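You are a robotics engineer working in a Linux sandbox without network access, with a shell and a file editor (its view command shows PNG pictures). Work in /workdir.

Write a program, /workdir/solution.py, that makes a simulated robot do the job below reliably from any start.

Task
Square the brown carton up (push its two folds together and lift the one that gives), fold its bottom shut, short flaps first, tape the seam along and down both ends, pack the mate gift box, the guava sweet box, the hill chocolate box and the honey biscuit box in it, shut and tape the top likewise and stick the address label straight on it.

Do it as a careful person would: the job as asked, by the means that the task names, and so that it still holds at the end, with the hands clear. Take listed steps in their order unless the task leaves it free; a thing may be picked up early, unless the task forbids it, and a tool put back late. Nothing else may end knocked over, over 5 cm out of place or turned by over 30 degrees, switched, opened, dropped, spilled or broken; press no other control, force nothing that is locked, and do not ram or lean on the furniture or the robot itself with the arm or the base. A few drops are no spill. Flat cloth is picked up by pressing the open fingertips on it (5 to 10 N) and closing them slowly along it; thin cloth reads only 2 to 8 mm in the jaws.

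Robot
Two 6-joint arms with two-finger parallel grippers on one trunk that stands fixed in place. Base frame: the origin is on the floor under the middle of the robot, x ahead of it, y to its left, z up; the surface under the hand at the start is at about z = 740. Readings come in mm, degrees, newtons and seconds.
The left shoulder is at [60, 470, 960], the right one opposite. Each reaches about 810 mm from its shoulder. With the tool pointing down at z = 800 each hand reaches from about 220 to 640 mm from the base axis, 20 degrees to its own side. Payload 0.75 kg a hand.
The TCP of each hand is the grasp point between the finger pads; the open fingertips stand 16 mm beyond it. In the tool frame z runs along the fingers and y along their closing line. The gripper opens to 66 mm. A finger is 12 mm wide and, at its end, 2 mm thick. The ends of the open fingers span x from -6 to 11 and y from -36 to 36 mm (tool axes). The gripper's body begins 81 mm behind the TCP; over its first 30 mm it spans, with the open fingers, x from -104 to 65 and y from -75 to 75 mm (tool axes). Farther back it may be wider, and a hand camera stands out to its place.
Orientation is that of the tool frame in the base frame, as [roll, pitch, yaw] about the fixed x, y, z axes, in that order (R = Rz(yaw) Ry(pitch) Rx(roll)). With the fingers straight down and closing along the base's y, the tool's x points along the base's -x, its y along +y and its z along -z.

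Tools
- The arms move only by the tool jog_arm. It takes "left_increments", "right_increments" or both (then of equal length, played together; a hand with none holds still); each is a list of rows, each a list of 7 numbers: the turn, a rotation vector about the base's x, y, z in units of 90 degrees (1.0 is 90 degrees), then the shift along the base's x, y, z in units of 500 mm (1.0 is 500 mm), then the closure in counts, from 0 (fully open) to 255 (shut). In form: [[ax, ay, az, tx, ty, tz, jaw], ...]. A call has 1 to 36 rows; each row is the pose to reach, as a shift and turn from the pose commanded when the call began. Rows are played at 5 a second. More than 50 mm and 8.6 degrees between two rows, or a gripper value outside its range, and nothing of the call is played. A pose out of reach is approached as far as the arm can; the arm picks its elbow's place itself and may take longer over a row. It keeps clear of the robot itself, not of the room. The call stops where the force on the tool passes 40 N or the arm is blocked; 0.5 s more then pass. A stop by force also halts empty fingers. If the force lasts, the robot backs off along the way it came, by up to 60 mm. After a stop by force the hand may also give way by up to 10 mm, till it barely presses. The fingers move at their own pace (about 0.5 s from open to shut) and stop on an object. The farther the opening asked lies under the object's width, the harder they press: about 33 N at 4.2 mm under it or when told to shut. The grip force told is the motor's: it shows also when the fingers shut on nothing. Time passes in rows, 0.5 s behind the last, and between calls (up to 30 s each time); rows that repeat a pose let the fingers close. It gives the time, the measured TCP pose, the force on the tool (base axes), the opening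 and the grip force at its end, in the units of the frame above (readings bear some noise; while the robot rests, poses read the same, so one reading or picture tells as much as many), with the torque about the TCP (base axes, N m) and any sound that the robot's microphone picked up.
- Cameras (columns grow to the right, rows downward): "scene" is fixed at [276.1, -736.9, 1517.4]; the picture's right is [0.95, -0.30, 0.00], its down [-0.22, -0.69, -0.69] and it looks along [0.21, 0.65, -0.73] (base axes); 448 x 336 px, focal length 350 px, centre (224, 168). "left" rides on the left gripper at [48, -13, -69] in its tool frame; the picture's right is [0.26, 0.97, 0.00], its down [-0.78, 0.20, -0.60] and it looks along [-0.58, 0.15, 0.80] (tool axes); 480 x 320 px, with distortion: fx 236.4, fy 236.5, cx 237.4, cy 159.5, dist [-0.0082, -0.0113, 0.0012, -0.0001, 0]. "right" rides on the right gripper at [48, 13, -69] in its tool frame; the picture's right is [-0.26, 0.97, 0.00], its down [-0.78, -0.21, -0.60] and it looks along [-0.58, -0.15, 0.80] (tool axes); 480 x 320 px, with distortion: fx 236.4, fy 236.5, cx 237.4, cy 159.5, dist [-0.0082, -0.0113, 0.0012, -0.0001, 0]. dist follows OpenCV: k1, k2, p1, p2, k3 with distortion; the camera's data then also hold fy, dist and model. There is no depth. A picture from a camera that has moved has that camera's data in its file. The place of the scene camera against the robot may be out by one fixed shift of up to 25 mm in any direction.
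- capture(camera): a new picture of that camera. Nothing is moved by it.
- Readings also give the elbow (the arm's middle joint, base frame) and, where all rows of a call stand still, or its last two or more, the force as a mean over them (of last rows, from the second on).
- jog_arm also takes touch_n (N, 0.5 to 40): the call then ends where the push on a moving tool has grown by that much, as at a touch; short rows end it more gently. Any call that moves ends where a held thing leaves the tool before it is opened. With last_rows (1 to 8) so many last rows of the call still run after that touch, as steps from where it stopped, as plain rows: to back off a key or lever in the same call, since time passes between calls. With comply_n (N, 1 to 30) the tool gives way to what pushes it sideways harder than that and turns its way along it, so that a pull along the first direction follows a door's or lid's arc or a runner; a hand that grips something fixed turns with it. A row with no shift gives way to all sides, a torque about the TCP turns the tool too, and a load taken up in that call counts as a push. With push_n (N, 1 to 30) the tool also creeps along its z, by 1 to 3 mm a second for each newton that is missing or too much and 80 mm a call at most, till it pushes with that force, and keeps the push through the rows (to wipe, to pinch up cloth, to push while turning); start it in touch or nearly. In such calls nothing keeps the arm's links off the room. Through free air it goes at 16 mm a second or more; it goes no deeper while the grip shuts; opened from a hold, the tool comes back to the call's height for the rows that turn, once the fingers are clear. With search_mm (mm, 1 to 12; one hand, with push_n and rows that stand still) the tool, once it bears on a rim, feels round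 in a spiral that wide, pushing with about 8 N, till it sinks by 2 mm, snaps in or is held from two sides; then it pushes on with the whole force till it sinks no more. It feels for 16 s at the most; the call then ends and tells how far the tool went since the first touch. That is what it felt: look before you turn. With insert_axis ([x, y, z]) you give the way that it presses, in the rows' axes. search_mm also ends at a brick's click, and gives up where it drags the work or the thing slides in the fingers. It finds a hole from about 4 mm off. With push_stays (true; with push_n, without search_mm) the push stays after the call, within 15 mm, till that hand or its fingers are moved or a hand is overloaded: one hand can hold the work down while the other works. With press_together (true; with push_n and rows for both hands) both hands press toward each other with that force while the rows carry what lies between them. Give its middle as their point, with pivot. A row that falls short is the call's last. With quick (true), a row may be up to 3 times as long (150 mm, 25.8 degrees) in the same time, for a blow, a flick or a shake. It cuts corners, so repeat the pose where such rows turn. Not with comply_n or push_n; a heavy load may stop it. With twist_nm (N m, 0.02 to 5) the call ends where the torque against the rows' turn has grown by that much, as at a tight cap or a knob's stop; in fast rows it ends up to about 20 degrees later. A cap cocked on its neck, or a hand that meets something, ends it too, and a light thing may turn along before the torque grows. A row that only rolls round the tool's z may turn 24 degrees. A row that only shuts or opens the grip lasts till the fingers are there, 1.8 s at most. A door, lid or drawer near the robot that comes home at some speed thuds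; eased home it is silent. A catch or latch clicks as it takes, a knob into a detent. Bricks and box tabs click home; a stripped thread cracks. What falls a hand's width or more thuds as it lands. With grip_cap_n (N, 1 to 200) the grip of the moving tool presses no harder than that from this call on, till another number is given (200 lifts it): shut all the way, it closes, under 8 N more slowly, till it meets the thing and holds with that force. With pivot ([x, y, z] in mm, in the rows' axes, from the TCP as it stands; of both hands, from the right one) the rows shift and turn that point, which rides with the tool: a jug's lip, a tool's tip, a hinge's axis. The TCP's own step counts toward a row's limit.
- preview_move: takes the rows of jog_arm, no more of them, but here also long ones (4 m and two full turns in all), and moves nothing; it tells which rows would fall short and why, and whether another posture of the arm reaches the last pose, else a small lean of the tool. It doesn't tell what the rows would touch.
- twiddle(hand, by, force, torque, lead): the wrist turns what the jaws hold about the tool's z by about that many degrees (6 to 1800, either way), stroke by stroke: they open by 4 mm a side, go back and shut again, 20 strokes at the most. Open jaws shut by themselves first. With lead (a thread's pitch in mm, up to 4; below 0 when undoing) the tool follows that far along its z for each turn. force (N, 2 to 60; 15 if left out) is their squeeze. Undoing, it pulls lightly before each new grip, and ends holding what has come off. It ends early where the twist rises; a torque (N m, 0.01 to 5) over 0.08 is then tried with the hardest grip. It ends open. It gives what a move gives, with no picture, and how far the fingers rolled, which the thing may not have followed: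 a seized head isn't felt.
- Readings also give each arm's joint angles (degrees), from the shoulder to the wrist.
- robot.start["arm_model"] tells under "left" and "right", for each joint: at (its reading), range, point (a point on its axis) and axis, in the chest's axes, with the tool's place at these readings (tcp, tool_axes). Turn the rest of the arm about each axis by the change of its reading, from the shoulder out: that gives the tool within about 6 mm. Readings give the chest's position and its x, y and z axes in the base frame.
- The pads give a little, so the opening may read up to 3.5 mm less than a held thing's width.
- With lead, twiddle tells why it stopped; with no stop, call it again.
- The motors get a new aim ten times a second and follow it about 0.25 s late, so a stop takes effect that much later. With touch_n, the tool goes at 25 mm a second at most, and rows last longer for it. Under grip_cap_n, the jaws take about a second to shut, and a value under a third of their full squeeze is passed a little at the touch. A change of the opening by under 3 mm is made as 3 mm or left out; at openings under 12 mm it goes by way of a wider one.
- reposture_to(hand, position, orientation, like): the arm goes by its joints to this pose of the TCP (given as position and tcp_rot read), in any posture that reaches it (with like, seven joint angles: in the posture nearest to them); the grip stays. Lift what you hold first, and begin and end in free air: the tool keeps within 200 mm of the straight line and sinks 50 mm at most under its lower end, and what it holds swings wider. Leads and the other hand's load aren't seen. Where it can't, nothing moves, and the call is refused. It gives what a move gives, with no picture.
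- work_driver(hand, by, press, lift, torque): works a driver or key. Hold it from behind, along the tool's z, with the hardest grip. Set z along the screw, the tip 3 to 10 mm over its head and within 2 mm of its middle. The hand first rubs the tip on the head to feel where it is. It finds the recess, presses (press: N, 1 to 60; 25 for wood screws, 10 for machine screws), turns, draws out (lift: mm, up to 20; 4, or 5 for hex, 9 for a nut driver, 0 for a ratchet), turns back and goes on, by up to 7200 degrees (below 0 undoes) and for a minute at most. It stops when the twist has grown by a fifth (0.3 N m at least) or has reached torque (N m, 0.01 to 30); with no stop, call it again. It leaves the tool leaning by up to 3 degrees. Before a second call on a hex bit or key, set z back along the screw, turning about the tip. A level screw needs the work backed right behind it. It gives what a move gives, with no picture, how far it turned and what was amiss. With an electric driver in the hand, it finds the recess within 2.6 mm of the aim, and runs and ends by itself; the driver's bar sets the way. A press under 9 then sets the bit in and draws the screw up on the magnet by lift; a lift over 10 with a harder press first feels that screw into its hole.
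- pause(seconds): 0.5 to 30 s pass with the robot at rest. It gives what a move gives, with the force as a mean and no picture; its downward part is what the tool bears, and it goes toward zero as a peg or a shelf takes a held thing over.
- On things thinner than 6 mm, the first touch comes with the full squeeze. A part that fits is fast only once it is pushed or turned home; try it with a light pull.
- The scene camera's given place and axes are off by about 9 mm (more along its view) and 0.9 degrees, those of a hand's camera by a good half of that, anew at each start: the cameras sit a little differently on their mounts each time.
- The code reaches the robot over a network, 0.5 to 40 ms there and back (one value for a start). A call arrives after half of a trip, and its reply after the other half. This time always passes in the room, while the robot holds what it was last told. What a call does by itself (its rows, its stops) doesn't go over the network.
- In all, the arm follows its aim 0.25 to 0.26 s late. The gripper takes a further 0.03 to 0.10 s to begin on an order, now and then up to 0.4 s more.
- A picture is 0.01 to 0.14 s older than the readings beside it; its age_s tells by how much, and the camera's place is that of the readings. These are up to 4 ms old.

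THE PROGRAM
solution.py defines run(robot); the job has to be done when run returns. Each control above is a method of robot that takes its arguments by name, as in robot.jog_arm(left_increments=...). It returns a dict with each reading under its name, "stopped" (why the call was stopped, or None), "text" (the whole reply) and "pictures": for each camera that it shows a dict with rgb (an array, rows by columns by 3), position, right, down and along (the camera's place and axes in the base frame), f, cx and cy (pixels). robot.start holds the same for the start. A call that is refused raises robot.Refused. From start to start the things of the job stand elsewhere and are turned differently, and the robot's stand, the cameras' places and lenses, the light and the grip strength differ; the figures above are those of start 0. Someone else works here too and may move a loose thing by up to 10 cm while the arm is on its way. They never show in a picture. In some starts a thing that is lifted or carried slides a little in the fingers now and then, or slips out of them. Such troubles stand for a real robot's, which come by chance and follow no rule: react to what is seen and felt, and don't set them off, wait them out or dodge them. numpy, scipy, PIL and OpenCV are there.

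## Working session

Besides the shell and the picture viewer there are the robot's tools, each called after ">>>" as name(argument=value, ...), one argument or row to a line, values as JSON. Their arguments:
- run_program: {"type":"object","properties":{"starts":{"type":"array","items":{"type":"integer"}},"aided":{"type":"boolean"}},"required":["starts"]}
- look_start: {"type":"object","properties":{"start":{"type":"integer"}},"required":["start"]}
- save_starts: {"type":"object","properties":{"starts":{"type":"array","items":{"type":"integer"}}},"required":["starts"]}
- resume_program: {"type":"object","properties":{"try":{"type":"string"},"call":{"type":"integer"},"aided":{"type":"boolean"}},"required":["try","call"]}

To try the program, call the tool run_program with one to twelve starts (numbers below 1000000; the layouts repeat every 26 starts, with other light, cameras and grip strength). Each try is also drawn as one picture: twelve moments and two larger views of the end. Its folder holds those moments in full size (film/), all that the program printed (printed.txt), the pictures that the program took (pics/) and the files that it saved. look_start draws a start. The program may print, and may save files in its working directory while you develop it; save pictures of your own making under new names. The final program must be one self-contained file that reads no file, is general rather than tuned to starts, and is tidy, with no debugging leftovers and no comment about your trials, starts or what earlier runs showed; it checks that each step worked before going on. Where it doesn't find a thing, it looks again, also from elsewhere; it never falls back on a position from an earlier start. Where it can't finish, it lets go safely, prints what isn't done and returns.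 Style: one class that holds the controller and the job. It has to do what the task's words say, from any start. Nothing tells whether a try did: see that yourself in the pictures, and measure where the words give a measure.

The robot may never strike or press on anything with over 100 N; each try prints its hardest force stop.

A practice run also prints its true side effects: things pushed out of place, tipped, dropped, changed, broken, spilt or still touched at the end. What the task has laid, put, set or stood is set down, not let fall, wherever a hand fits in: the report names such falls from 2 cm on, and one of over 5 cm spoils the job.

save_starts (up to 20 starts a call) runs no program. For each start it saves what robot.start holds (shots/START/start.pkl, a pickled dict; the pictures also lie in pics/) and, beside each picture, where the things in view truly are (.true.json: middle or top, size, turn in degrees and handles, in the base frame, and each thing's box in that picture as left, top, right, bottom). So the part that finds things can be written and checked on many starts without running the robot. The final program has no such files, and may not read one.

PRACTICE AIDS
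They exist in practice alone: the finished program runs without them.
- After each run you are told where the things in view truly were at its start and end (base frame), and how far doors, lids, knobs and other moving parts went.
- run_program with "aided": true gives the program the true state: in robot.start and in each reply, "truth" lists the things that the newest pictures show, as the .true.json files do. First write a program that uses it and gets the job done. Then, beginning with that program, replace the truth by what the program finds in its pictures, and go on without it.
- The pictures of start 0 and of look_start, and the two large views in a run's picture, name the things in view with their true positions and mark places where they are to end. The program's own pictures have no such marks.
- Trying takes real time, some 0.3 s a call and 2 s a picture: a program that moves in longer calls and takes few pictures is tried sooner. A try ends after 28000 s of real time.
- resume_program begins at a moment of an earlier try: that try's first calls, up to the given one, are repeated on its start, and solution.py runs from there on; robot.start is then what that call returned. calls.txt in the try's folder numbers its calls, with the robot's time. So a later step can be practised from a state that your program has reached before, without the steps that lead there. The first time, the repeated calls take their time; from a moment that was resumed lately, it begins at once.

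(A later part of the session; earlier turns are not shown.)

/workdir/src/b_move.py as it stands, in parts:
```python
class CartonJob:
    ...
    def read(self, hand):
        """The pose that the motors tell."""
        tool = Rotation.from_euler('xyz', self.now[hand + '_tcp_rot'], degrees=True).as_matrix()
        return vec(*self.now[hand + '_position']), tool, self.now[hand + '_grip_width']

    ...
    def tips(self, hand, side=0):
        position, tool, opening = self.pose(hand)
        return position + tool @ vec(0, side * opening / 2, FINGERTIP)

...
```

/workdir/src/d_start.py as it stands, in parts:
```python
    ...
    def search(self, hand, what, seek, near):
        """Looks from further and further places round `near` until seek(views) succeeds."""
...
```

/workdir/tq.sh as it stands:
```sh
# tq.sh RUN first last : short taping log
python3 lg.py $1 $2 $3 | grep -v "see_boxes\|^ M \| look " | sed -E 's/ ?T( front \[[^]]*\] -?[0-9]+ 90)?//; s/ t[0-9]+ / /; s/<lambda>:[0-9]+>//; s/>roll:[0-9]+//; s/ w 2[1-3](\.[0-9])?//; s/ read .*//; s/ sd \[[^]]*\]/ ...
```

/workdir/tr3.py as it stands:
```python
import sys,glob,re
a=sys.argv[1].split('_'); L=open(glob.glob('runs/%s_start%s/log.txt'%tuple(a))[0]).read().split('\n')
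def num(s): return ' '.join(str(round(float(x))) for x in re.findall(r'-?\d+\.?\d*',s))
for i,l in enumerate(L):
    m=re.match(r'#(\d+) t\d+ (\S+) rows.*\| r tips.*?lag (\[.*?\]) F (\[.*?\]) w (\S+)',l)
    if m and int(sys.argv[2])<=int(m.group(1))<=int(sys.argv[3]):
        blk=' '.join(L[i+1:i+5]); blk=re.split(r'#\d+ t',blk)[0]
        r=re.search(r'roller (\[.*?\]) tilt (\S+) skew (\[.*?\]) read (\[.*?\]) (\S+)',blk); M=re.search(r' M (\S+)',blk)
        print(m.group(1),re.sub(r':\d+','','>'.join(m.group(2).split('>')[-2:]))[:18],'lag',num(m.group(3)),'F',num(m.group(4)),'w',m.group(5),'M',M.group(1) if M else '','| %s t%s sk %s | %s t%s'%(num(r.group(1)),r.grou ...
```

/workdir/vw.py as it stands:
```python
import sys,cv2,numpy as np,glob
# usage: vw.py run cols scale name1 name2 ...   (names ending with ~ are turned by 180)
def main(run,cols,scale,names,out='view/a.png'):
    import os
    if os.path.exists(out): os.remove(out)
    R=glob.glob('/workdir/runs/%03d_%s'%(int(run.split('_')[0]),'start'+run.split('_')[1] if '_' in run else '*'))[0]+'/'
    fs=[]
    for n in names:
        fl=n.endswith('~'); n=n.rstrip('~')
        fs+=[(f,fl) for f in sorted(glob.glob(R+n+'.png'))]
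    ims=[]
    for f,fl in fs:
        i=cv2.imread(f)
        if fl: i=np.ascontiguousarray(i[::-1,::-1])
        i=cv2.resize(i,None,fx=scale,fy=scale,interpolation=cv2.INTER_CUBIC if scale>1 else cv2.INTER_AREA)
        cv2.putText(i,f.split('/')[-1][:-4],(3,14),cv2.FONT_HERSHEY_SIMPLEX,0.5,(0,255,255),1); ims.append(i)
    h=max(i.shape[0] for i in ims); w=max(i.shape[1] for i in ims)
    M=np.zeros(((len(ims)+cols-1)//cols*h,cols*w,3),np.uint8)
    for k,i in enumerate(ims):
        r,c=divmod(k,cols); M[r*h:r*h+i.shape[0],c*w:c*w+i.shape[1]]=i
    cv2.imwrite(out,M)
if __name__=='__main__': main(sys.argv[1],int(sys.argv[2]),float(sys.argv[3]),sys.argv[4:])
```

```bash
cd /workdir; python3 tr5.py 104 | cut -d'|' -f1,3 | cut -c1-120; python3 tr3.py 104_29 207 222;  python3 tr3.py 104_27 225 240
```

```text
104_27 B sight ac   1 al -18 yaw  0.4 ag 0.54 
104_27 B sight ac  -0 al  -3 yaw  0.6 ag 0.72 | lag ac   4 z -17 tipz   6 L 88 R 90 slid ac  -4 yaw  0.1
104_27 B sight ac  -2 al  -0 yaw  0.3 ag 0.69 | lag ac   5 z -17 tipz   6 L 88 R 90 slid ac  -5 yaw -0.1
104_27 B sight ac  -2 al  -1 yaw  0.3 ag 0.73 | lag ac   5 z -18 tipz   6 L 88 R 90 slid ac  -4 yaw -0.1
104_28 B sight ac   0 al  -3 yaw  1.8 ag 0.55 | lag ac   3 z -19 tipz   7 L 90 R 90 slid ac  -2 yaw  0.0
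104_28 T sight ac  -1 al -10 yaw  0.7 ag 0.69 | lag ac   1 z -18 tipz   6 L 90 R 90 slid ac   0 yaw  0.0
104_29 B sight ac   3 al  -4 yaw  1.6 ag 0.49 
104_29 B sight ac   3 al  -7 yaw  2.0 ag 0.56 | lag ac   6 z -21 tipz  10 L 90 R 90 slid ac  -7 yaw  0.3
104_29 B sight ac   2 al  -7 yaw  2.0 ag 0.61 
104_29 T sight ac   1 al  -7 yaw  0.3 ag 0.51 
104_29 T sight ac   1 al  -7 yaw  0.3 ag 0.56 | lag ac   5 z -21 tipz   9 L 89 R 90 slid ac  -2 yaw  0.0
104_29 T sight ac   1 al  -7 yaw  0.1 ag 0.64 | lag ac   4 z -21 tipz   9 L 89 R 90 slid ac   0 yaw  0.3
104_29 T sight ac   1 al  -6 yaw  0.1 ag 0.62 | lag ac   3 z -21 tipz   9 L 89 R 90 slid ac   0 yaw  0.0
104_32 B sight ac  -5 al -17 yaw  1.2 ag 0.52 
104_32 B sight ac  -4 al -12 yaw  1.1 ag 0.59 | lag ac   5 z -17 tipz   6 L 89 R 90 slid ac  -5 yaw  0.0
104_32 B sight ac  -3 al -11 yaw  1.0 ag 0.63 
104_32 T sight ac  -5 al  -4 yaw  0.3 ag 0.76 
104_32 T sight ac  -5 al  -5 yaw  0.4 ag 0.90 | lag ac  -0 z -16 tipz   5 L 89 R 90 slid ac   0 yaw  0.0
104_32 T sight ac  -6 al  -5 yaw  0.3 ag 0.89 | lag ac   0 z -16 tipz   5 L 89 R 90 slid ac  -0 yaw  0.1
104_33 B sight ac  -2 al  -8 yaw -0.4 ag 0.51 
104_33 B sight ac  -3 al  -6 yaw -0.4 ag 0.57 | lag ac   6 z -18 tipz   7 L 89 R 90 slid ac  -6 yaw  0.0
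104_33 T sight ac  -2 al  -1 yaw  0.4 ag 0.68 
104_33 T sight ac  -1 al   1 yaw  0.6 ag 0.68 | lag ac   4 z -17 tipz   6 L 89 R 90 slid ac  -2 yaw  0.4
104_33 T sight ac  -2 al   0 yaw  0.3 ag 0.67 | lag ac   5 z -18 tipz   6 L 89 R 90 slid ac  -2 yaw  0.4
104_33 T sight ac  -2 al   1 yaw  0.8 ag 0.67 | lag ac   4 z -18 tipz   6 L 89 R 90 slid ac  -2 yaw  0.5
104_34 B sight ac   5 al  -4 yaw  0.7 ag 0.75 
104_34 B sight ac   5 al  -1 yaw  0.9 ag 0.89 | lag ac   5 z -18 tipz   6 L 89 R 90 slid ac  -5 yaw  0.4
104_34 B sight ac   5 al  -1 yaw  0.8 ag 0.87 | lag ac   4 z -18 tipz   6 L 89 R 90 slid ac  -5 yaw  0.4
104_34 B sight ac   5 al  -2 yaw  1.0 ag 0.89 | lag ac   6 z -18 tipz   6 L 89 R 90 slid ac  -4 yaw  0.0
104_34 T sight ac   6 al  -4 yaw  0.1 ag 0.83 
104_34 T sight ac   6 al  -4 yaw  0.2 ag 0.80 
104_35 B sight ac   3 al  -7 yaw  2.0 ag 0.56 
104_35 T sight ac   3 al  -8 yaw  1.3 ag 0.57 
104_37 B sight ac  -3 al  -8 yaw  1.3 ag 0.66 
104_37 T sight ac  -4 al  -3 yaw  0.8 ag 0.79 
104_37 T sight ac  -4 al  -1 yaw  0.9 ag 0.86 | lag ac   4 z -18 tipz   6 L 89 R 90 slid ac  -0 yaw -0.1
104_42 B sight ac  -5 al -10 yaw -0.5 ag 0.59 
104_42 T sight ac  -7 al  -9 yaw -1.3 ag 0.51 
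104_42 T sight ac  -7 al  -6 yaw -1.2 ag 0.48 | lag ac   3 z -15 tipz   3 L 88 R 90 slid ac  -1 yaw  0.0
104_42 T sight ac  -6 al -18 yaw -0.8 ag 0.38 | lag ac   3 z -15 tipz   3 L 88 R 90 slid ac   0 yaw  0.3
104_42 T sight ac  -5 al -32 yaw  6.0 ag 0.24 | lag ac   3 z -15 tipz   3 L 88 R 90 slid ac   0 yaw  0.0
104_49 B sight ac  -3 al -20 yaw  0.2 ag 0.43 
104_49 B sight ac  -3 al -12 yaw  0.6 ag 0.50 | lag ac   4 z -16 tipz   5 L 89 R 90 slid ac  -4 yaw  0.3
104_49 B sight ac  -4 al -14 yaw  0.5 ag 0.49 | lag ac   3 z -16 tipz   5 L 89 R 90 slid ac  -3 yaw  0.3
104_49 B sight ac  -5 al -14 yaw  0.2 ag 0.48 | lag ac   4 z -16 tipz   5 L 89 R 90 slid ac  -3 yaw -0.3
104_50 B sight ac   5 al  -8 yaw  1.3 ag 0.46 | lag ac   5 z -20 tipz   9 L 90 R 90 slid ac  -2 yaw  0.0
104_50 T sight ac   6 al -13 yaw  2.6 ag 0.54 | lag ac   4 z -20 tipz   8 L 90 R 90 slid ac   0 yaw  0.0
207 bring_gun>travel lag 2 -2 10 F -9 -6 -10 w 21.6 M  | -161 -3 32 t75 sk 1 0 | -161 -11 35 t75 
211 start_tape>roll lag 0 3 12 F -11 -5 -9 w 21.6 M 0.02 | -160 2 -24 t90 sk 0 0 | -158 -6 -22 t90 
212 start_tape>roll lag 1 3 9 F 1 1 -2 w 21.6 M 0.12 | -153 2 -55 t95 sk 0 0 | -153 -5 -54 t95 
213 start_tape>roll lag -16 21 12 F 15 0 -4 w 23.4 M -1.27 | -136 4 -68 t91 sk 1 0 | -114 -4 -59 t98 
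214 start_tape>roll lag -15 22 11 F -6 -8 -8 w 23.4 M -1.09 | -135 2 -40 t91 sk 2 0 | -114 -5 -31 t98 rip
215 roll_along>roll lag -8 8 -6 F 3 3 7 w 24.7 M -0.75 | -106 -7 12 t55 sk 1 1 | -77 -5 5 t64 rip
220 roll_along>roll lag -1 1 1 F 2 -7 0 w 24.4 M -0.55 | 89 -7 13 t24 sk 1 1 | 112 -4 -8 t33 snap
221 roll_along>roll lag -3 1 2 F 3 -6 -1 w 24.4 M -0.50 | 99 -7 12 t22 sk 1 1 | 121 -4 -8 t31 
222 roll_along>roll lag -2 1 2 F 3 -7 1 w 24.4 M -0.52 | 105 -8 13 t22 sk 1 1 | 128 -4 -8 t31 
225 bring_gun>travel lag 0 -1 12 F -3 -3 -6 w 21.8 M  | -161 -11 33 t75 sk 1 2 | -165 -5 33 t75 
229 start_tape>roll lag 0 2 12 F -12 -5 -9 w 21.8 M -0.03 | -158 -4 -20 t91 sk 1 2 | -159 2 -21 t90 
230 start_tape>roll lag -1 4 9 F 1 0 -1 w 21.8 M 0.08 | -156 -5 -52 t95 sk 1 2 | -157 2 -54 t95 
231 start_tape>roll lag -17 21 12 F 17 2 -2 w 23.4 M -1.08 | -136 -6 -64 t92 sk 2 3 | -116 4 -59 t98 
232 start_tape>roll lag -15 20 10 F -6 -7 -9 w 23.8 M -0.96 | -137 -6 -37 t91 sk 2 3 | -114 4 -30 t98 rip
233 roll_along>roll lag -3 2 -6 F 4 5 6 w 25.6 M -0.61 | -100 -9 12 t54 sk 2 3 | -68 7 -1 t64 rip rip
238 roll_along>roll lag 0 1 6 F 2 -8 -2 w 25.4 M -0.12 | 97 -4 13 t22 sk 9 6 | 114 31 -20 t34 snap
239 roll_along>roll lag -2 2 6 F 3 -8 -2 w 25.2 M -0.11 | 107 -5 13 t20 sk 9 6 | 122 30 -20 t32 
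240 roll_along>roll lag -1 1 5 F 3 -8 -2 w 25.2 M -0.19 | 117 -6 11 t21 sk 9 6 | 130 32 -19 t32 
```

```bash
cd /workdir; python3 tr3.py 104_27 141 158;  python3 tr3.py 104_27 276 287; python3 tr3.py 104_50 140 152; python3 vw.py 104_27 2 1 f148 f280
```

```text
141 start_tape>roll lag 0 2 12 F -12 -4 -9 w 21.8 M 0.00 | -160 -5 -20 t91 sk 1 1 | -162 -8 -22 t90 
142 start_tape>roll lag 0 3 11 F -1 0 -2 w 21.8 M 0.02 | -156 -5 -53 t95 sk 1 0 | -157 -7 -56 t95 
143 start_tape>roll lag -16 19 13 F 17 1 -1 w 23.2 M -0.95 | -135 -5 -64 t92 sk 2 1 | -116 -5 -60 t98 
144 start_tape>roll lag -15 19 11 F -4 -7 -9 w 23.4 M -1.18 | -135 -2 -36 t92 sk 2 0 | -116 -4 -31 t98 rip
145 roll_along>roll lag -15 12 -6 F 7 3 5 w 25.2 M -0.96 | -117 -13 11 t54 sk 2 1 | -89 -10 0 t63 rip rip
146 roll_along>roll lag 0 0 -18 F 1 3 11 w 22.2 M -0.36 | -68 -18 12 t63 sk 2 3 | -66 4 11 t65 
151 roll_along>roll lag -1 1 3 F 2 -8 -1 w 24.0 M -0.37 | 102 -24 12 t24 sk 13 9 | 110 27 -16 t33 snap
152 roll_along>roll lag -2 1 3 F 3 -8 0 w 24.0 M -0.35 | 112 -22 14 t21 sk 13 8 | 119 28 -16 t31 
153 roll_along>roll lag -2 1 4 F 3 -9 -2 w 24.0 M -0.33 | 119 -24 13 t21 sk 13 9 | 126 27 -16 t31 
154 roll_along>roll lag 3 1 9 F 2 -7 -5 w 22.8 M 0.12 | 161 -34 -27 t36 sk 15 10 | 139 25 -24 t32 
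155 end_tape>roll lag 12 -1 8 F -4 2 -1 w 23.8 M 0.59 | 142 -42 -62 t31 sk 19 9 | 110 27 -47 t24 
156 >roll lag 1 0 13 F -1 1 -8 w 22.8 M 0.15 | 155 -6 -50 t59 sk 5 8 | 141 24 -47 t56 
157 >roll lag 2 0 14 F -1 1 -7 w 22.8 M 0.08 | 158 -3 -49 t70 sk 3 8 | 144 23 -47 t66 
158 end_tape>roll lag 3 -2 10 F -2 7 0 w 22.8 M 0.30 | 197 -100 57 t62 sk 4 7 | 182 -74 60 t58 
276 start_tape>roll lag -15 19 10 F -6 -8 -9 w 23.8 M -0.94 | -136 -5 -38 t91 sk 1 3 | -113 5 -30 t98 rip
277 roll_along>roll lag -16 12 -4 F 10 3 5 w 25.8 M -1.15 | -122 -15 10 t52 sk 2 3 | -87 -2 -2 t63 rip rip
278 roll_along>roll lag 1 -3 -16 F 2 4 10 w 23.2 M -0.35 | -73 -19 12 t61 sk 3 6 | -62 15 10 t64 
283 roll_along>roll lag 2 1 9 F 2 -8 -5 w 21.8 M 0.33 | 160 -80 2 t34 sk 30 21 | 119 41 -26 t35 snap
284 roll_along>roll lag 2 2 9 F 2 -8 -4 w 21.8 M 0.33 | 170 -81 0 t32 sk 30 20 | 129 41 -26 t33 
285 roll_along>roll lag 1 1 9 F 3 -9 -5 w 21.8 M 0.33 | 175 -78 0 t32 sk 30 20 | 135 42 -26 t33 
286 roll_along>roll lag 1 1 10 F 2 -8 -5 w 21.8 M 0.27 | 183 -78 -1 t32 sk 30 20 | 142 43 -26 t33 
287 roll_along>roll lag 1 0 10 F 3 -10 -5 w 21.8 M 0.25 | 189 -78 0 t32 sk 30 20 | 149 44 -26 t33 
140 start_tape>roll lag -1 4 10 F -11 -4 -8 w 21.8 M -0.03 | -164 -5 -20 t91 sk 0 2 | -171 -2 -20 t90 
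141 start_tape>roll lag -1 3 8 F -1 0 -1 w 21.8 M 0.07 | -156 -3 -52 t96 sk -1 2 | -166 0 -53 t95 
142 start_tape>roll lag -18 22 11 F 16 2 -1 w 22.6 M -1.04 | -134 -7 -63 t94 sk 1 3 | -128 -1 -58 t98 
143 start_tape>roll lag -16 22 11 F -5 -7 -9 w 22.8 M -0.95 | -136 -3 -37 t93 sk 1 2 | -125 0 -32 t98 rip
144 roll_along>roll lag -3 2 -5 F 4 4 6 w 23.0 M -0.31 | -91 -11 12 t59 sk 1 2 | -77 3 7 t65 rip rip
149 roll_along>roll lag -2 2 2 F 2 -6 1 w 23.0 M -0.60 | 93 1 11 t27 sk 0 1 | 100 10 -5 t33 rip rip rip rip
150 roll_along>roll lag -2 2 2 F 5 -7 0 w 23.0 M -0.48 | 104 -1 13 t25 sk 0 1 | 110 11 -6 t32 rip
151 roll_along>roll lag -2 1 2 F 4 -7 0 w 23.0 M -0.46 | 112 0 12 t25 sk 0 1 | 118 11 -6 t32 
152 roll_along>roll lag -1 1 2 F 4 -8 0 w 23.0 M -0.44 | 120 -1 11 t25 sk 0 1 | 126 11 -6 t32 
```

View /workdir/view/a.png

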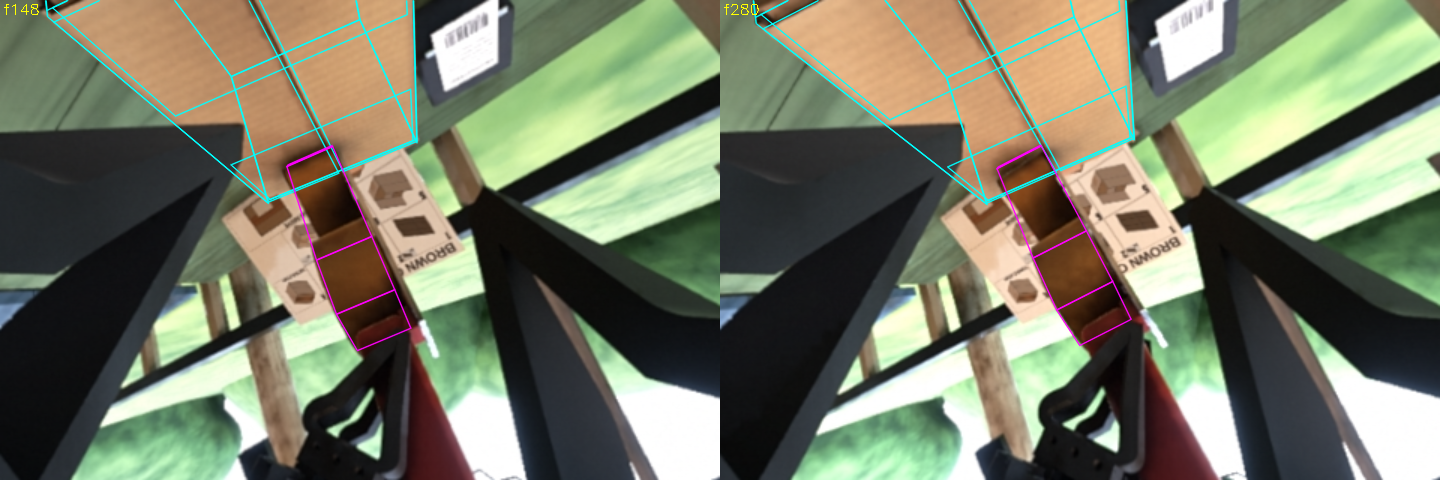

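```bash
cd /workdir; cat > tr10.py <<'E'
import sys,glob,re,numpy as np
V=lambda s:np.array(s.replace(',',' ').split(),float)
A=[];B=[]
for run in sys.argv[1:]:
  for d in sorted(glob.glob('runs/%s_start*'%run)):
    L=open(d+'/log.txt').read().split('\n'); a=[];b=[]; prev=0
    for i,l in enumerate(L):
        if 'sighted' not in l: continue
        aim=float(l.split()[3]); second='roll_along' in L[i-1]
        g=V(re.findall(r'\[([^]]*)\]',L[i-2])[0]); ac=np.array([np.cos(np.radians(g[2])),np.sin(np.radians(g[2])),0])
        k=next(k for k in range(i,0,-1) if '| r tips' in L[k]); lag=V(re.search(r'\| r tips.*?lag \[([^]]*)\]',L[k])[1])@ac
        est=(prev-4 if second else 0)-lag-aim
        ks=[k for k in (range(k,i) if second else range(i,i+22)) if 'roller [' in L[k] and (second or 'roll' in L[k-1]+L[k-2])]
        T=[V(re.search(r'roller \[([^]]*)\]',L[k])[1])[1] for k in ks]
        if T: (b if second else a).append(est-T[0] if second else -np.mean(T[:2]))
        prev=aim
    print(d[5:],'first',np.round(a),'second',np.round(b)); A+=a;B+=b
for X in A,B: print(np.median(X),1.48*np.median(np.abs(X-np.median(X))),np.std(X))
E
python3 tr10.py 104 102 101
```

```text
104_start27 first [4. 7. 5. 6.] second [ -9. -14. -14. -14.]
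104_start28 first [0. 4.] second [-2.  1.]
104_start29 first [ 0. -3.  1.  7.  3.  7.  1.] second [-2. -0. -7. -3. -4. -5. -5.]
104_start32 first [ 4. -9.  2.  3.  4. -2.] second [-3. -2.  2.  1. -2.  5.]
104_start33 first [ 3. -3.  4. -1.  2. -1.] second [-4. -6. -9. -4. -7. -6.]
104_start34 first [11.  2.  6. -1.  4.  8.] second [-1. -8. -7. -2. -4. -1.]
104_start35 first [-1.  1.] second [-5. -3.]
104_start37 first [-3.  2.  2.] second [1. 1. 3.]
104_start38 first [] second []
104_start42 first [-3.  6.  6.  8.  5.] second [ 3. -1. -2. -5. -5.]
104_start49 first [10.  6.  7.  4.] second [-2. -4. -0. -4.]
104_start50 first [6. 5.] second [-6. -5.]
102_start27 first [5. 1. 8.] second [-9. -7. -9.]
102_start30 first [-9. -4.] second [-1. -4.]
102_start38 first [16. -5.] second [-1.  2.]
102_start39 first [7. 1.] second [-1. -1.]
102_start40 first [-4. -4.] second [-3.  1.]
102_start41 first [3. 3.] second [ 1. -0.]
102_start42 first [] second []
102_start47 first [8. 6. 1.] second [ -1. -11.   2.]
102_start48 first [-7.  8.] second [-1. -0.]
102_start49 first [10. 11.] second [ 7. -2.]
102_start50 first [3. 7.] second [-6. -5.]
102_start51 first [6. 5.] second [-4. -2.]
101_start26 first [-7.  2.] second [-1. -1.]
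101_start27 first [ 9.  5. 10.] second [ -7. -12. -13.]
101_start30 first [-15.] second [17.]
101_start31 first [-1. -2.] second [-2. -2.]
101_start36 first [-0.  2.] second [1. 1.]Traceback (most recent call last):
  File "/workdir/tr10.py", line 13, in <module>
    ks=[k for k in (range(k,i) if second else range(i,i+22)) if 'roller [' in L[k] and (second or 'roll' in L[k-1]+L[k-2])]
                                                                              ~^^^
IndexError: list index out of range
```

```bash
cd /workdir; cat src/f_flaps.py; sh tq.sh 104_38 86 125 200
```

```text
    # The flaps

    def note_carton(self, rim, values):
        """`values` are those of carton_shape: place, shear and the flaps' angles."""
        self.carton = SimpleNamespace(rim=rim, place=vec(*values[:3]), shear=values[3], flaps=vec(*values[4:]))
        size = 2 * HALF_WIDTH + 6, 2 * HALF_LENGTH + 6 + 2 * HALF_WIDTH * abs(sin(values[3])), rim - TABLE + FLAP * cos(min(values[4:]))
        self.obstacles['carton'] = block((*values[:2], TABLE), values[2], size)

    def see_carton(self, views, *flaps):
        """Finds the standing carton, with its flaps near one of the given sets of angles, or as they were."""
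        c = self.carton
        guesses = [(*c.place, c.shear, *angles) for angles in flaps or [c.flaps]]
        self.note_carton(c.rim, self.find_card(views, lambda *v: carton_shape(c.rim, *v), guesses,
                                               (8, 8, 2, 0, 0, 0, 0, 0), (30, 30, 10, 8, 8, 8, 8, 8)))

    def frame(self, place=None):
        """The middle of the carton's rim, and its axes along and across."""
        x, y, yaw = self.carton.place if place is None else place
        return vec(x, y, self.carton.rim), heading(yaw + 90), heading(yaw)

    def spot_near(self, spot):
        """A place for the standing carton, drawn back from `spot` as far as the label's feeder demands."""
        def cost(place):
            points = np.array([turn(Z * place[2]) @ vec(a, b, 0) for a in np.linspace(-89, 89, 9) for b in np.linspace(-124, 124, 11)])
            gap = clearance(points + (*place[:2], TABLE + LABEL_HEIGHT), self.blocks('table', 'carton', *BOXES))
            return norm(place - spot) + 4 * max(0, 18 - gap)

        return min((vec(*spot) - (x, y, 0) for x in (0, 7, 14, 21) for y in (0, 10, 20)), key=cost)

    def push_back(self, spot):
        """If the standing carton has been shoved aside or turned, both hands bring it back in line with a spot."""
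        c, along = self.carton, heading(spot[2] + 90)
        end, height = spot + along * ((c.place - spot) @ along), c.rim - 19
        if norm((end - c.place) * (1, 1, 2.5)) > 22:
            self.travel(self.at_walls((c.place, height + 40, 0, 32), gap=45))
            self.move(self.at_walls((c.place, height, 0, 32), gap=16), step=25)
            self.move(self.at_walls((c.place, height, 0, 32), (end, height, 0, 32), squeeze=2), step=12, swing=4, hold=1)
            self.move(self.at_walls((end, height, 0, 32), (end, height + 60, 0, 34), gap=45))
            self.note_carton(c.rim, (*end, c.shear, *c.flaps))
            self.see_carton(self.overview())

    def on_flap(self, hinge, out, angle, radius, tool, opening):
        """The outer fingertip on a flap that is folded in by an angle."""
        point = hinge + radius * (Z * cos(angle) - out * sin(angle)) + 2 * (out * cos(angle) + Z * sin(angle))
        return tips_at(point, tool, opening, np.sign(tool[:, 1] @ out))

    def on_short_flap(self, hand, angle, opening, place=None, shear=0, lean=17, radius=None):
        """The left hand works the near short flap and the right hand the far one."""
        middle, along, across = self.frame(place)
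        end, across = -SIDE[hand], turn(Z * shear) @ across
        out = end * np.cross(Z, across)
        tool = leaning(end * across, (end * across, lean - min(angle, 84) / 12), (out, min(angle / 2, 45)))
        hinge = middle + end * HALF_LENGTH * along - 4 * Z - 12 * across
        return self.on_flap(hinge, out, angle, radius or 66 - min(angle, 100) / 10, tool, opening)

    def fold_short_flaps(self, spot):
        """Squares the carton by its short flaps and folds them in; the hands stay on them."""
        for _ in range(3):
            c = self.carton
            pinch = {h: next(p for p in (self.on_short_flap(h, 0, 4, None, c.shear, lean) for lean in range(17, 42, 3))
                             if leeway(h, backed(p, 45)) > 3) for h in HANDS}
            self.travel({h: [backed(pinch[h], 48, OPEN)] for h in HANDS})
            self.move({h: [shifted(pinch[h], 0, OPEN)] for h in HANDS}, step=20)
            self.grip(HANDS, 0)
            if all(self.holds(h, 4, 2.2) for h in HANDS):
                break
            self.move({h: [shifted(pinch[h], 0, OPEN), backed(pinch[h], 48, OPEN)] for h in HANDS})
            self.see_carton(self.overview())
        else:
            raise RuntimeError('the short flaps are not to be gripped')
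        self.move({h: [shifted(self.on_short_flap(h, 0, 4, c.place + (spot - c.place) * k, c.shear + (2 - c.shear) * k), 0, 0)
                       for k in (.25, .5, .75, 1)] for h in HANDS}, step=15, swing=4, hold=1)
        self.note_carton(c.rim, (*spot, 0, 0, 0, 0, 0))
        self.wipe_short_flaps(0)
        self.carton.place += self.frame()[1] * c.shear / 4  # it creeps as the flaps take its shear out

    def wipe_short_flaps(self, start):
        wipe = (8, 12), (16, 18), (24, 24), (34, 30), (46, 36), (60, 40), (75, 36), (90, 28), (100, 20)
        if not self.follow({h: [self.on_short_flap(h, *w) for w in wipe if w[0] > start] for h in HANDS}):
            raise RuntimeError('the short flaps do not fold')

    def wedged(self, distance, up, lean, opening):
        """The right hand over the seam, by its far fingertip."""
        middle, along, across = self.frame()
        tool = leaning(-across, (-across, 13), (-along, lean))
        return tips_at(middle + distance * along + up * Z, tool, opening, np.sign(tool[:, 1] @ -along))

    def on_long_flap(self, hand, *way):
        """The side of the shut fingers on a long flap's edge, through (angle, press).

        A push on the flap's face would slide the carton. The left hand works the back flap."""
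        middle, along, across = self.frame()
        out, (distance, slant), poses = -SIDE[hand] * across, {LEFT: (95, 27), RIGHT: (-10, 0)}[hand], []
        for angle, press in way:
            tool = leaning(out, (out, np.interp(angle, (20, 90), (83, 55))), (along, slant))
            edge = middle + distance * along + (HALF_WIDTH + 1 - FLAP * sin(angle)) * out + FLAP * cos(angle) * Z
            poses.append((edge - press * Z - tool @ vec(12, 0, 1), tool, 0))
        return poses

    def trap_short_flaps(self):
        """Holds both short flaps down with the outsides of the right fingers until the back flap lies over them.

        Returns False if the back flap meets a short one that has sprung up."""
        self.drop_lead(*HANDS)
        wedge = (-62, -14, 38, 20), (-48, -16, 26, 24), (-34, -21, 16, 40), (-28, -27, 7, OPEN)
        self.move({LEFT: [self.on_short_flap(LEFT, 104, 0, radius=r) for r in (50, 46, 46, 46)],
                   RIGHT: [self.wedged(*a) for a in wedge]}, step=12)
        self.settle([RIGHT], tries=1)
        self.go(LEFT, shifted(self.on_short_flap(LEFT, 80, 0, radius=46), 40 * Z + 25 * self.frame()[1]),
                *self.on_long_flap(LEFT, (50, -75), (0, -22)), swing=8)
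        for way in ((0, 22), (15, 22), (30, 20), (45, 17)), ((57, 15),):
            if self.go(LEFT, *self.on_long_flap(LEFT, *way), step=10) or self.lag(LEFT)[2] < -34:
                self.move({LEFT: self.on_long_flap(LEFT, (30, -40)), RIGHT: [self.wedged(-20, 110, 0, 20)]}, step=20)
                return False
        self.go(RIGHT, self.wedged(-20, -27, 3, 40), self.wedged(-10, 70, 0, 20), *self.on_long_flap(RIGHT, (45, -70), (0, -22)), swing=8)
        return True

    def fold_long_flaps(self, spot):
        """Creases each long flap flat; they spring half way back, and keep the short ones down."""
        begin = (0, -10), (0, 5), (0, 22), (10, 22), (20, 22), (30, 20), (45, 17)
        finish = (70, 14), (82, 14), (92, 18), (92, 18), (72, 0), (52, -8), (45, -45)
        standing = HANDS
        for attempt in range(4):
            if len(standing) == 2 and attempt:
                self.travel({h: [shifted(self.on_short_flap(h, 30, 24, lean=24), 32 * Z)] for h in HANDS})
                self.wipe_short_flaps(20)
            if len(standing) == 1:
                hand, = standing
                self.travel({hand: self.on_long_flap(hand, (0, -45))})
                self.go(hand, *self.on_long_flap(hand, *begin, (57, 15), *finish), step=12)
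            elif self.trap_short_flaps():
                self.move({LEFT: self.on_long_flap(LEFT, *finish), RIGHT: self.on_long_flap(RIGHT, *begin)}, step=12)
                self.go(RIGHT, *self.on_long_flap(RIGHT, (57, 15), *finish), step=12)
            self.carton.shear = 0
            self.see_carton(self.overview(), (88, 88, 50, 50), (55, 55, 0, 0), (88, 88, 50, 0), (88, 88, 0, 50))
            self.push_back(spot)
            standing = [hand for hand, angle in zip(HANDS, self.carton.flaps[2:]) if angle < 30]
            if not standing:
                return
        raise RuntimeError('the long flaps do not fold')
#86 wipe_short_flaps:1339>follow | l [279 -71 984] lag [8 4 0] F [-3 -4 6] w 25 | r [453 -140 985] lag [-6 6 -1] F [-3 -7 -2] w 24 ; bbf 0 bw 96 fbf 0 lbf 14 lw 84 rbf 20 rw 84
#87 wipe_short_flaps:1339>follow | l [290 -75 981] lag [8 3 -1] F [-1 -8 3] w 31 | r [440 -134 982] lag [-4 4 -2] F [-3 -8 -1] w 3 ; bbf -1 bw 96 fbf -1 lbf 28 lw 84 rbf 30 rw 84
#88 wipe_short_flaps:1339>follow | l [306 -77 974] lag [3 0 0] F [0 -9 4] w 36 | r [428 -128 975] lag [-3 2 -1] F [-2 -7 0] w 36.4 ; bbf -2 bw 95 fbf -2 lbf 45 lw 85 rbf 46 rw 85
#89 wipe_short_flaps:1339>follow | l [318 -80 966] lag [-1 0 -1] F [-1 -8 5] w 40 | r [420 -124 967] lag [-3 2 -2] F [-3 -8 2] w 4 ; bbf -3 bw 94 fbf -3 lbf 61 lw 86 rbf 61 rw 86
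#90 wipe_short_flaps:1339>follow | l [328 -80 954] lag [-8 -1 -2] F [0 -8 4] w 36 | r [415 -122 954] lag [0 0 -3] F [-5 -7 4] w 36 ; bbf -2 bw 93 fbf -2 lbf 79 lw 87 rbf 77 rw 87
#91 wipe_short_flaps:1339>follow | l [330 -77 941] lag [-13 -3 -6] F [2 -8 4] w 28 | r [410 -116 933] lag [8 -7 1] F [-9 -7 2] w 2 ; bbf -2 fbf -2 lbf 100 rbf 88
#92 wipe_short_flaps:1339>follow | l [327 -74 924] lag [-14 -4 -2] F [3 -4 6] w 19 | r [412 -115 922] lag [10 -9 1] F [-12 -6 2] w ; bbf -2 fbf -2 lbf 107 rbf 98 ;== step 5 fold the long bottom flaps:
#93 fold_long_flaps:1391>trap_short_flaps:1366 | l [306 -72 919] lag [-5 -1 -5] F [4 -8 1] w 0 | r [376 -90 907] lag [-4 0 -2] F [ ; bbf -2 fbf -2 lbf 112 rbf 98
#94 trap_short_flaps:1368>settle | r [374 -91 905] lag [-2 1 -1] F [7 5 2] w 65.9 ; bbf -2 fbf -2 lbf 112 rbf 98
#95 fold_long_flaps:1391>trap_short_flaps:1369 | l [315 12 1041] lag [-2 1 2] F [2 -1 2] w 0.0 ; bbf -2 fbf -2 lbf 112 rbf 82
#96 fold_long_flaps:1391>trap_short_flaps:1372 | l [291 -46 1007] lag [-1 0 -30] F [-6 11 12] w 0.0 ; bbf -4 btf 5 bw 93 fbf 38 ftf -3 lbf 112 lw 87 rbf 83 rw 87
#97 fold_long_flaps:1391>trap_short_flaps:1372 | l [287 -60 1000] lag [0 4 -36] F [-4 8 16] w 0.0 ; bbf -5 btf 10 bw 93 fbf 42 ftf -7 lbf 112 lw 87 rbf 84 rw 87
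#98 fold_long_flaps:1391>trap_short_flaps:1373 | l [297 -29 1044] lag [0 1 5] F [-1 0 -4] w 0 | r [384 -99 1032] lag [2 3 5] F [0  ; bbf -1 fbf 16 ftf -1 lbf 88 rbf 74
#99 overview:1032>travel | l [327 189 1114] lag [0 -1 3] F [-1 0 -4] w 66 | r [331 -334 1107] lag [-3 -1 5] F [6 2 3] w 65.7 ; bbf -1 fbf 16 lbf 88 rbf 74 ; fit see_carton:1273>find_card:1046 [361 -92
#102 fold_long_flaps:1385>travel | l [281 -69 1010] lag [3 -1 4] F [-5 10 -3] w 24 | r [431 -137 1009] lag [-1 -1 4] F [-8 -5 -3] ; bbf -1 fbf 16 lbf 88 rbf 74
#103 wipe_short_flaps:1339>follow | l [278 -67 982] lag [1 -1 3] F [-5 12 -4] w 24 | r [437 -141 983] lag [-1 0 1] F [-3 -2 -1] ; bbf -1 fbf 16 lbf 88 rbf 74
#104 wipe_short_flaps:1339>follow | l [290 -73 980] lag [0 0 0] F [5 -9 3] w 30 | r [423 -136 978] lag [2 0 2] F [-8 -5 -2] w 29.5 ; bbf -1 fbf 16 lbf 88 rbf 74
#105 wipe_short_flaps:1339>follow | l [300 -78 972] lag [0 0 2] F [5 -11 1] w 36 | r [413 -131 974] lag [1 0 0] F [-8 -5 -1] w 35. ; bbf -1 fbf 16 lbf 88 rbf 74
#106 wipe_short_flaps:1339>follow | l [308 -82 963] lag [0 0 1] F [4 -12 1] w 40 | r [407 -127 965] lag [-1 1 0] F [-9 -4 0] w 39. ; bbf -1 fbf 16 lbf 88 rbf 74
#107 wipe_short_flaps:1339>follow | l [310 -82 954] lag [1 0 -3] F [3 -10 1] w 36 | r [404 -125 951] lag [0 0 0] F [-10 -5 -1] w 3 ; bbf -1 fbf 16 lbf 88 rbf 74
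#108 wipe_short_flaps:1339>follow | l [310 -82 944] lag [-3 1 -9] F [2 -6 2] w 28 | r [404 -126 937] lag [3 -2 -2] F [-10 -5 2] w  ; bbf -2 fbf 16 lbf 96 rbf 84
#109 wipe_short_flaps:1339>follow | l [308 -78 925] lag [-4 -1 -2] F [3 -3 6] w 19 | r [408 -126 924] lag [3 -4 -2] F [-11 -4 2] w ; bbf -2 fbf 16 lbf 105 rbf 100
#110 fold_long_flaps:1391>trap_short_flaps:1366 | l [293 -71 919] lag [-6 -1 -5] F [3 -8 0] w 0 | r [360 -91 904] lag [-2 0 0] F [ ; bbf -2 fbf 16 lbf 107 rbf 99
#111 fold_long_flaps:1391>trap_short_flaps:1369 | l [304 14 1043] lag [-2 -1 1] F [1 -2 3] w 0.0 ; bbf -2 fbf 16 lbf 106 rbf 98
#112 fold_long_flaps:1391>trap_short_flaps:1372 | l [286 -38 978] lag [-8 -6 -1] F [-2 10 0] w 0.0 ; bbf -2 fbf 52 lbf 107 rbf 98
#113 fold_long_flaps:1391>trap_short_flaps:1372 | l [287 -47 978] lag [-13 -8 -14] F [-4 16 7] w 0.0 ; bbf -2 bw 91 fbf 52 lbf 108 lw 89 rbf 99 rw 89
#114 fold_long_flaps:1391>trap_short_flaps:1375 | r [342 -163 1040] lag [-1 1 5] F [5 3 0] w 0.0 ; bbf -1 fbf 32 ftf -2 lbf 88 rbf 82
#115 fold_long_flaps:1392 | l [275 -65 903] lag [0 0 0] F [-1 4 1] w 0 | r [352 -159 1038] lag [0 0 0] F [4 0 2] w 10 ['stop 9 (ri ; bbf 15 bw 90 fbf 17 lbf 82 lw 90 rbf 82 rw 90
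#116 fold_long_flaps:1393 | r [394 -140 1030] lag [0 0 0] F [4 -1 2] w 0 ['stop 7 (right hand): the force on the tool passed its l ; bbf 16 bw 90 fbf 18 ftf 3 lbf 82 lw 90 rbf 82 rw 90
#117 overview:1032>travel | l [325 188 1116] lag [2 0 2] F [0 -1 -4] w 66 | r [321 -331 1110] lag [6 -3 2] F [-2 2 -4] w 66.1 ; bbf 5 btf 4 bw 90 fbf 18 lbf 82 lw 90 rbf 82 rw 90 ; fit see_carton:1273
#120 push_back:1295>travel | l [398 -67 949] lag [-1 1 -1] F [1 0 3] w 66 | r [455 -340 947] lag [0 4 0] F [0 0 2] w 66.1 ; bbf 5 btf 4 bw 90 fbf 18 lbf 82 lw 90 rbf 82 rw 90
#121 fold_long_flaps:1396>push_back:1296 | l [402 -96 908] lag [2 1 0] F [-4 7 2] w 66 | r [449 -310 909] lag [0 2 -1] F [2 -1 2]  ; bbf 5 btf 4 bw 90 fbf 18 lbf 82 lw 90 rbf 82 rw 90
#123 fold_long_flaps:1396>push_back:1297 | l [497 -41 929] lag [-8 -6 -20] F [-15 14 6] w 66 | r [423 -216 907] lag [-3 7 2] F [5  ; bbf 5 btf 4 bw 90 fbf 18 lbf 82 lw 90 rbf 82
#124 fold_long_flaps:1396>push_back:1298 | l [502 -4 983] lag [11 4 -15] F [-8 5 0] w 66 | r [404 -256 966] lag [-1 3 2] F [0 0 -4 ; bbf 5 btf 4 bw 90 fbf 18 lbf 82 lw 90 rbf 82 rw 90
#125 overview:1032>travel | l [318 180 1119] lag [8 9 -1] F [5 -2 4] w 66 | r [328 -336 1112] lag [-1 2 0] F [0 1 -5] w 66.1 ; bbf 5 btf 4 bw 90 fbf 18 lbf 82 lw 90 rbf 82 rw 90
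```

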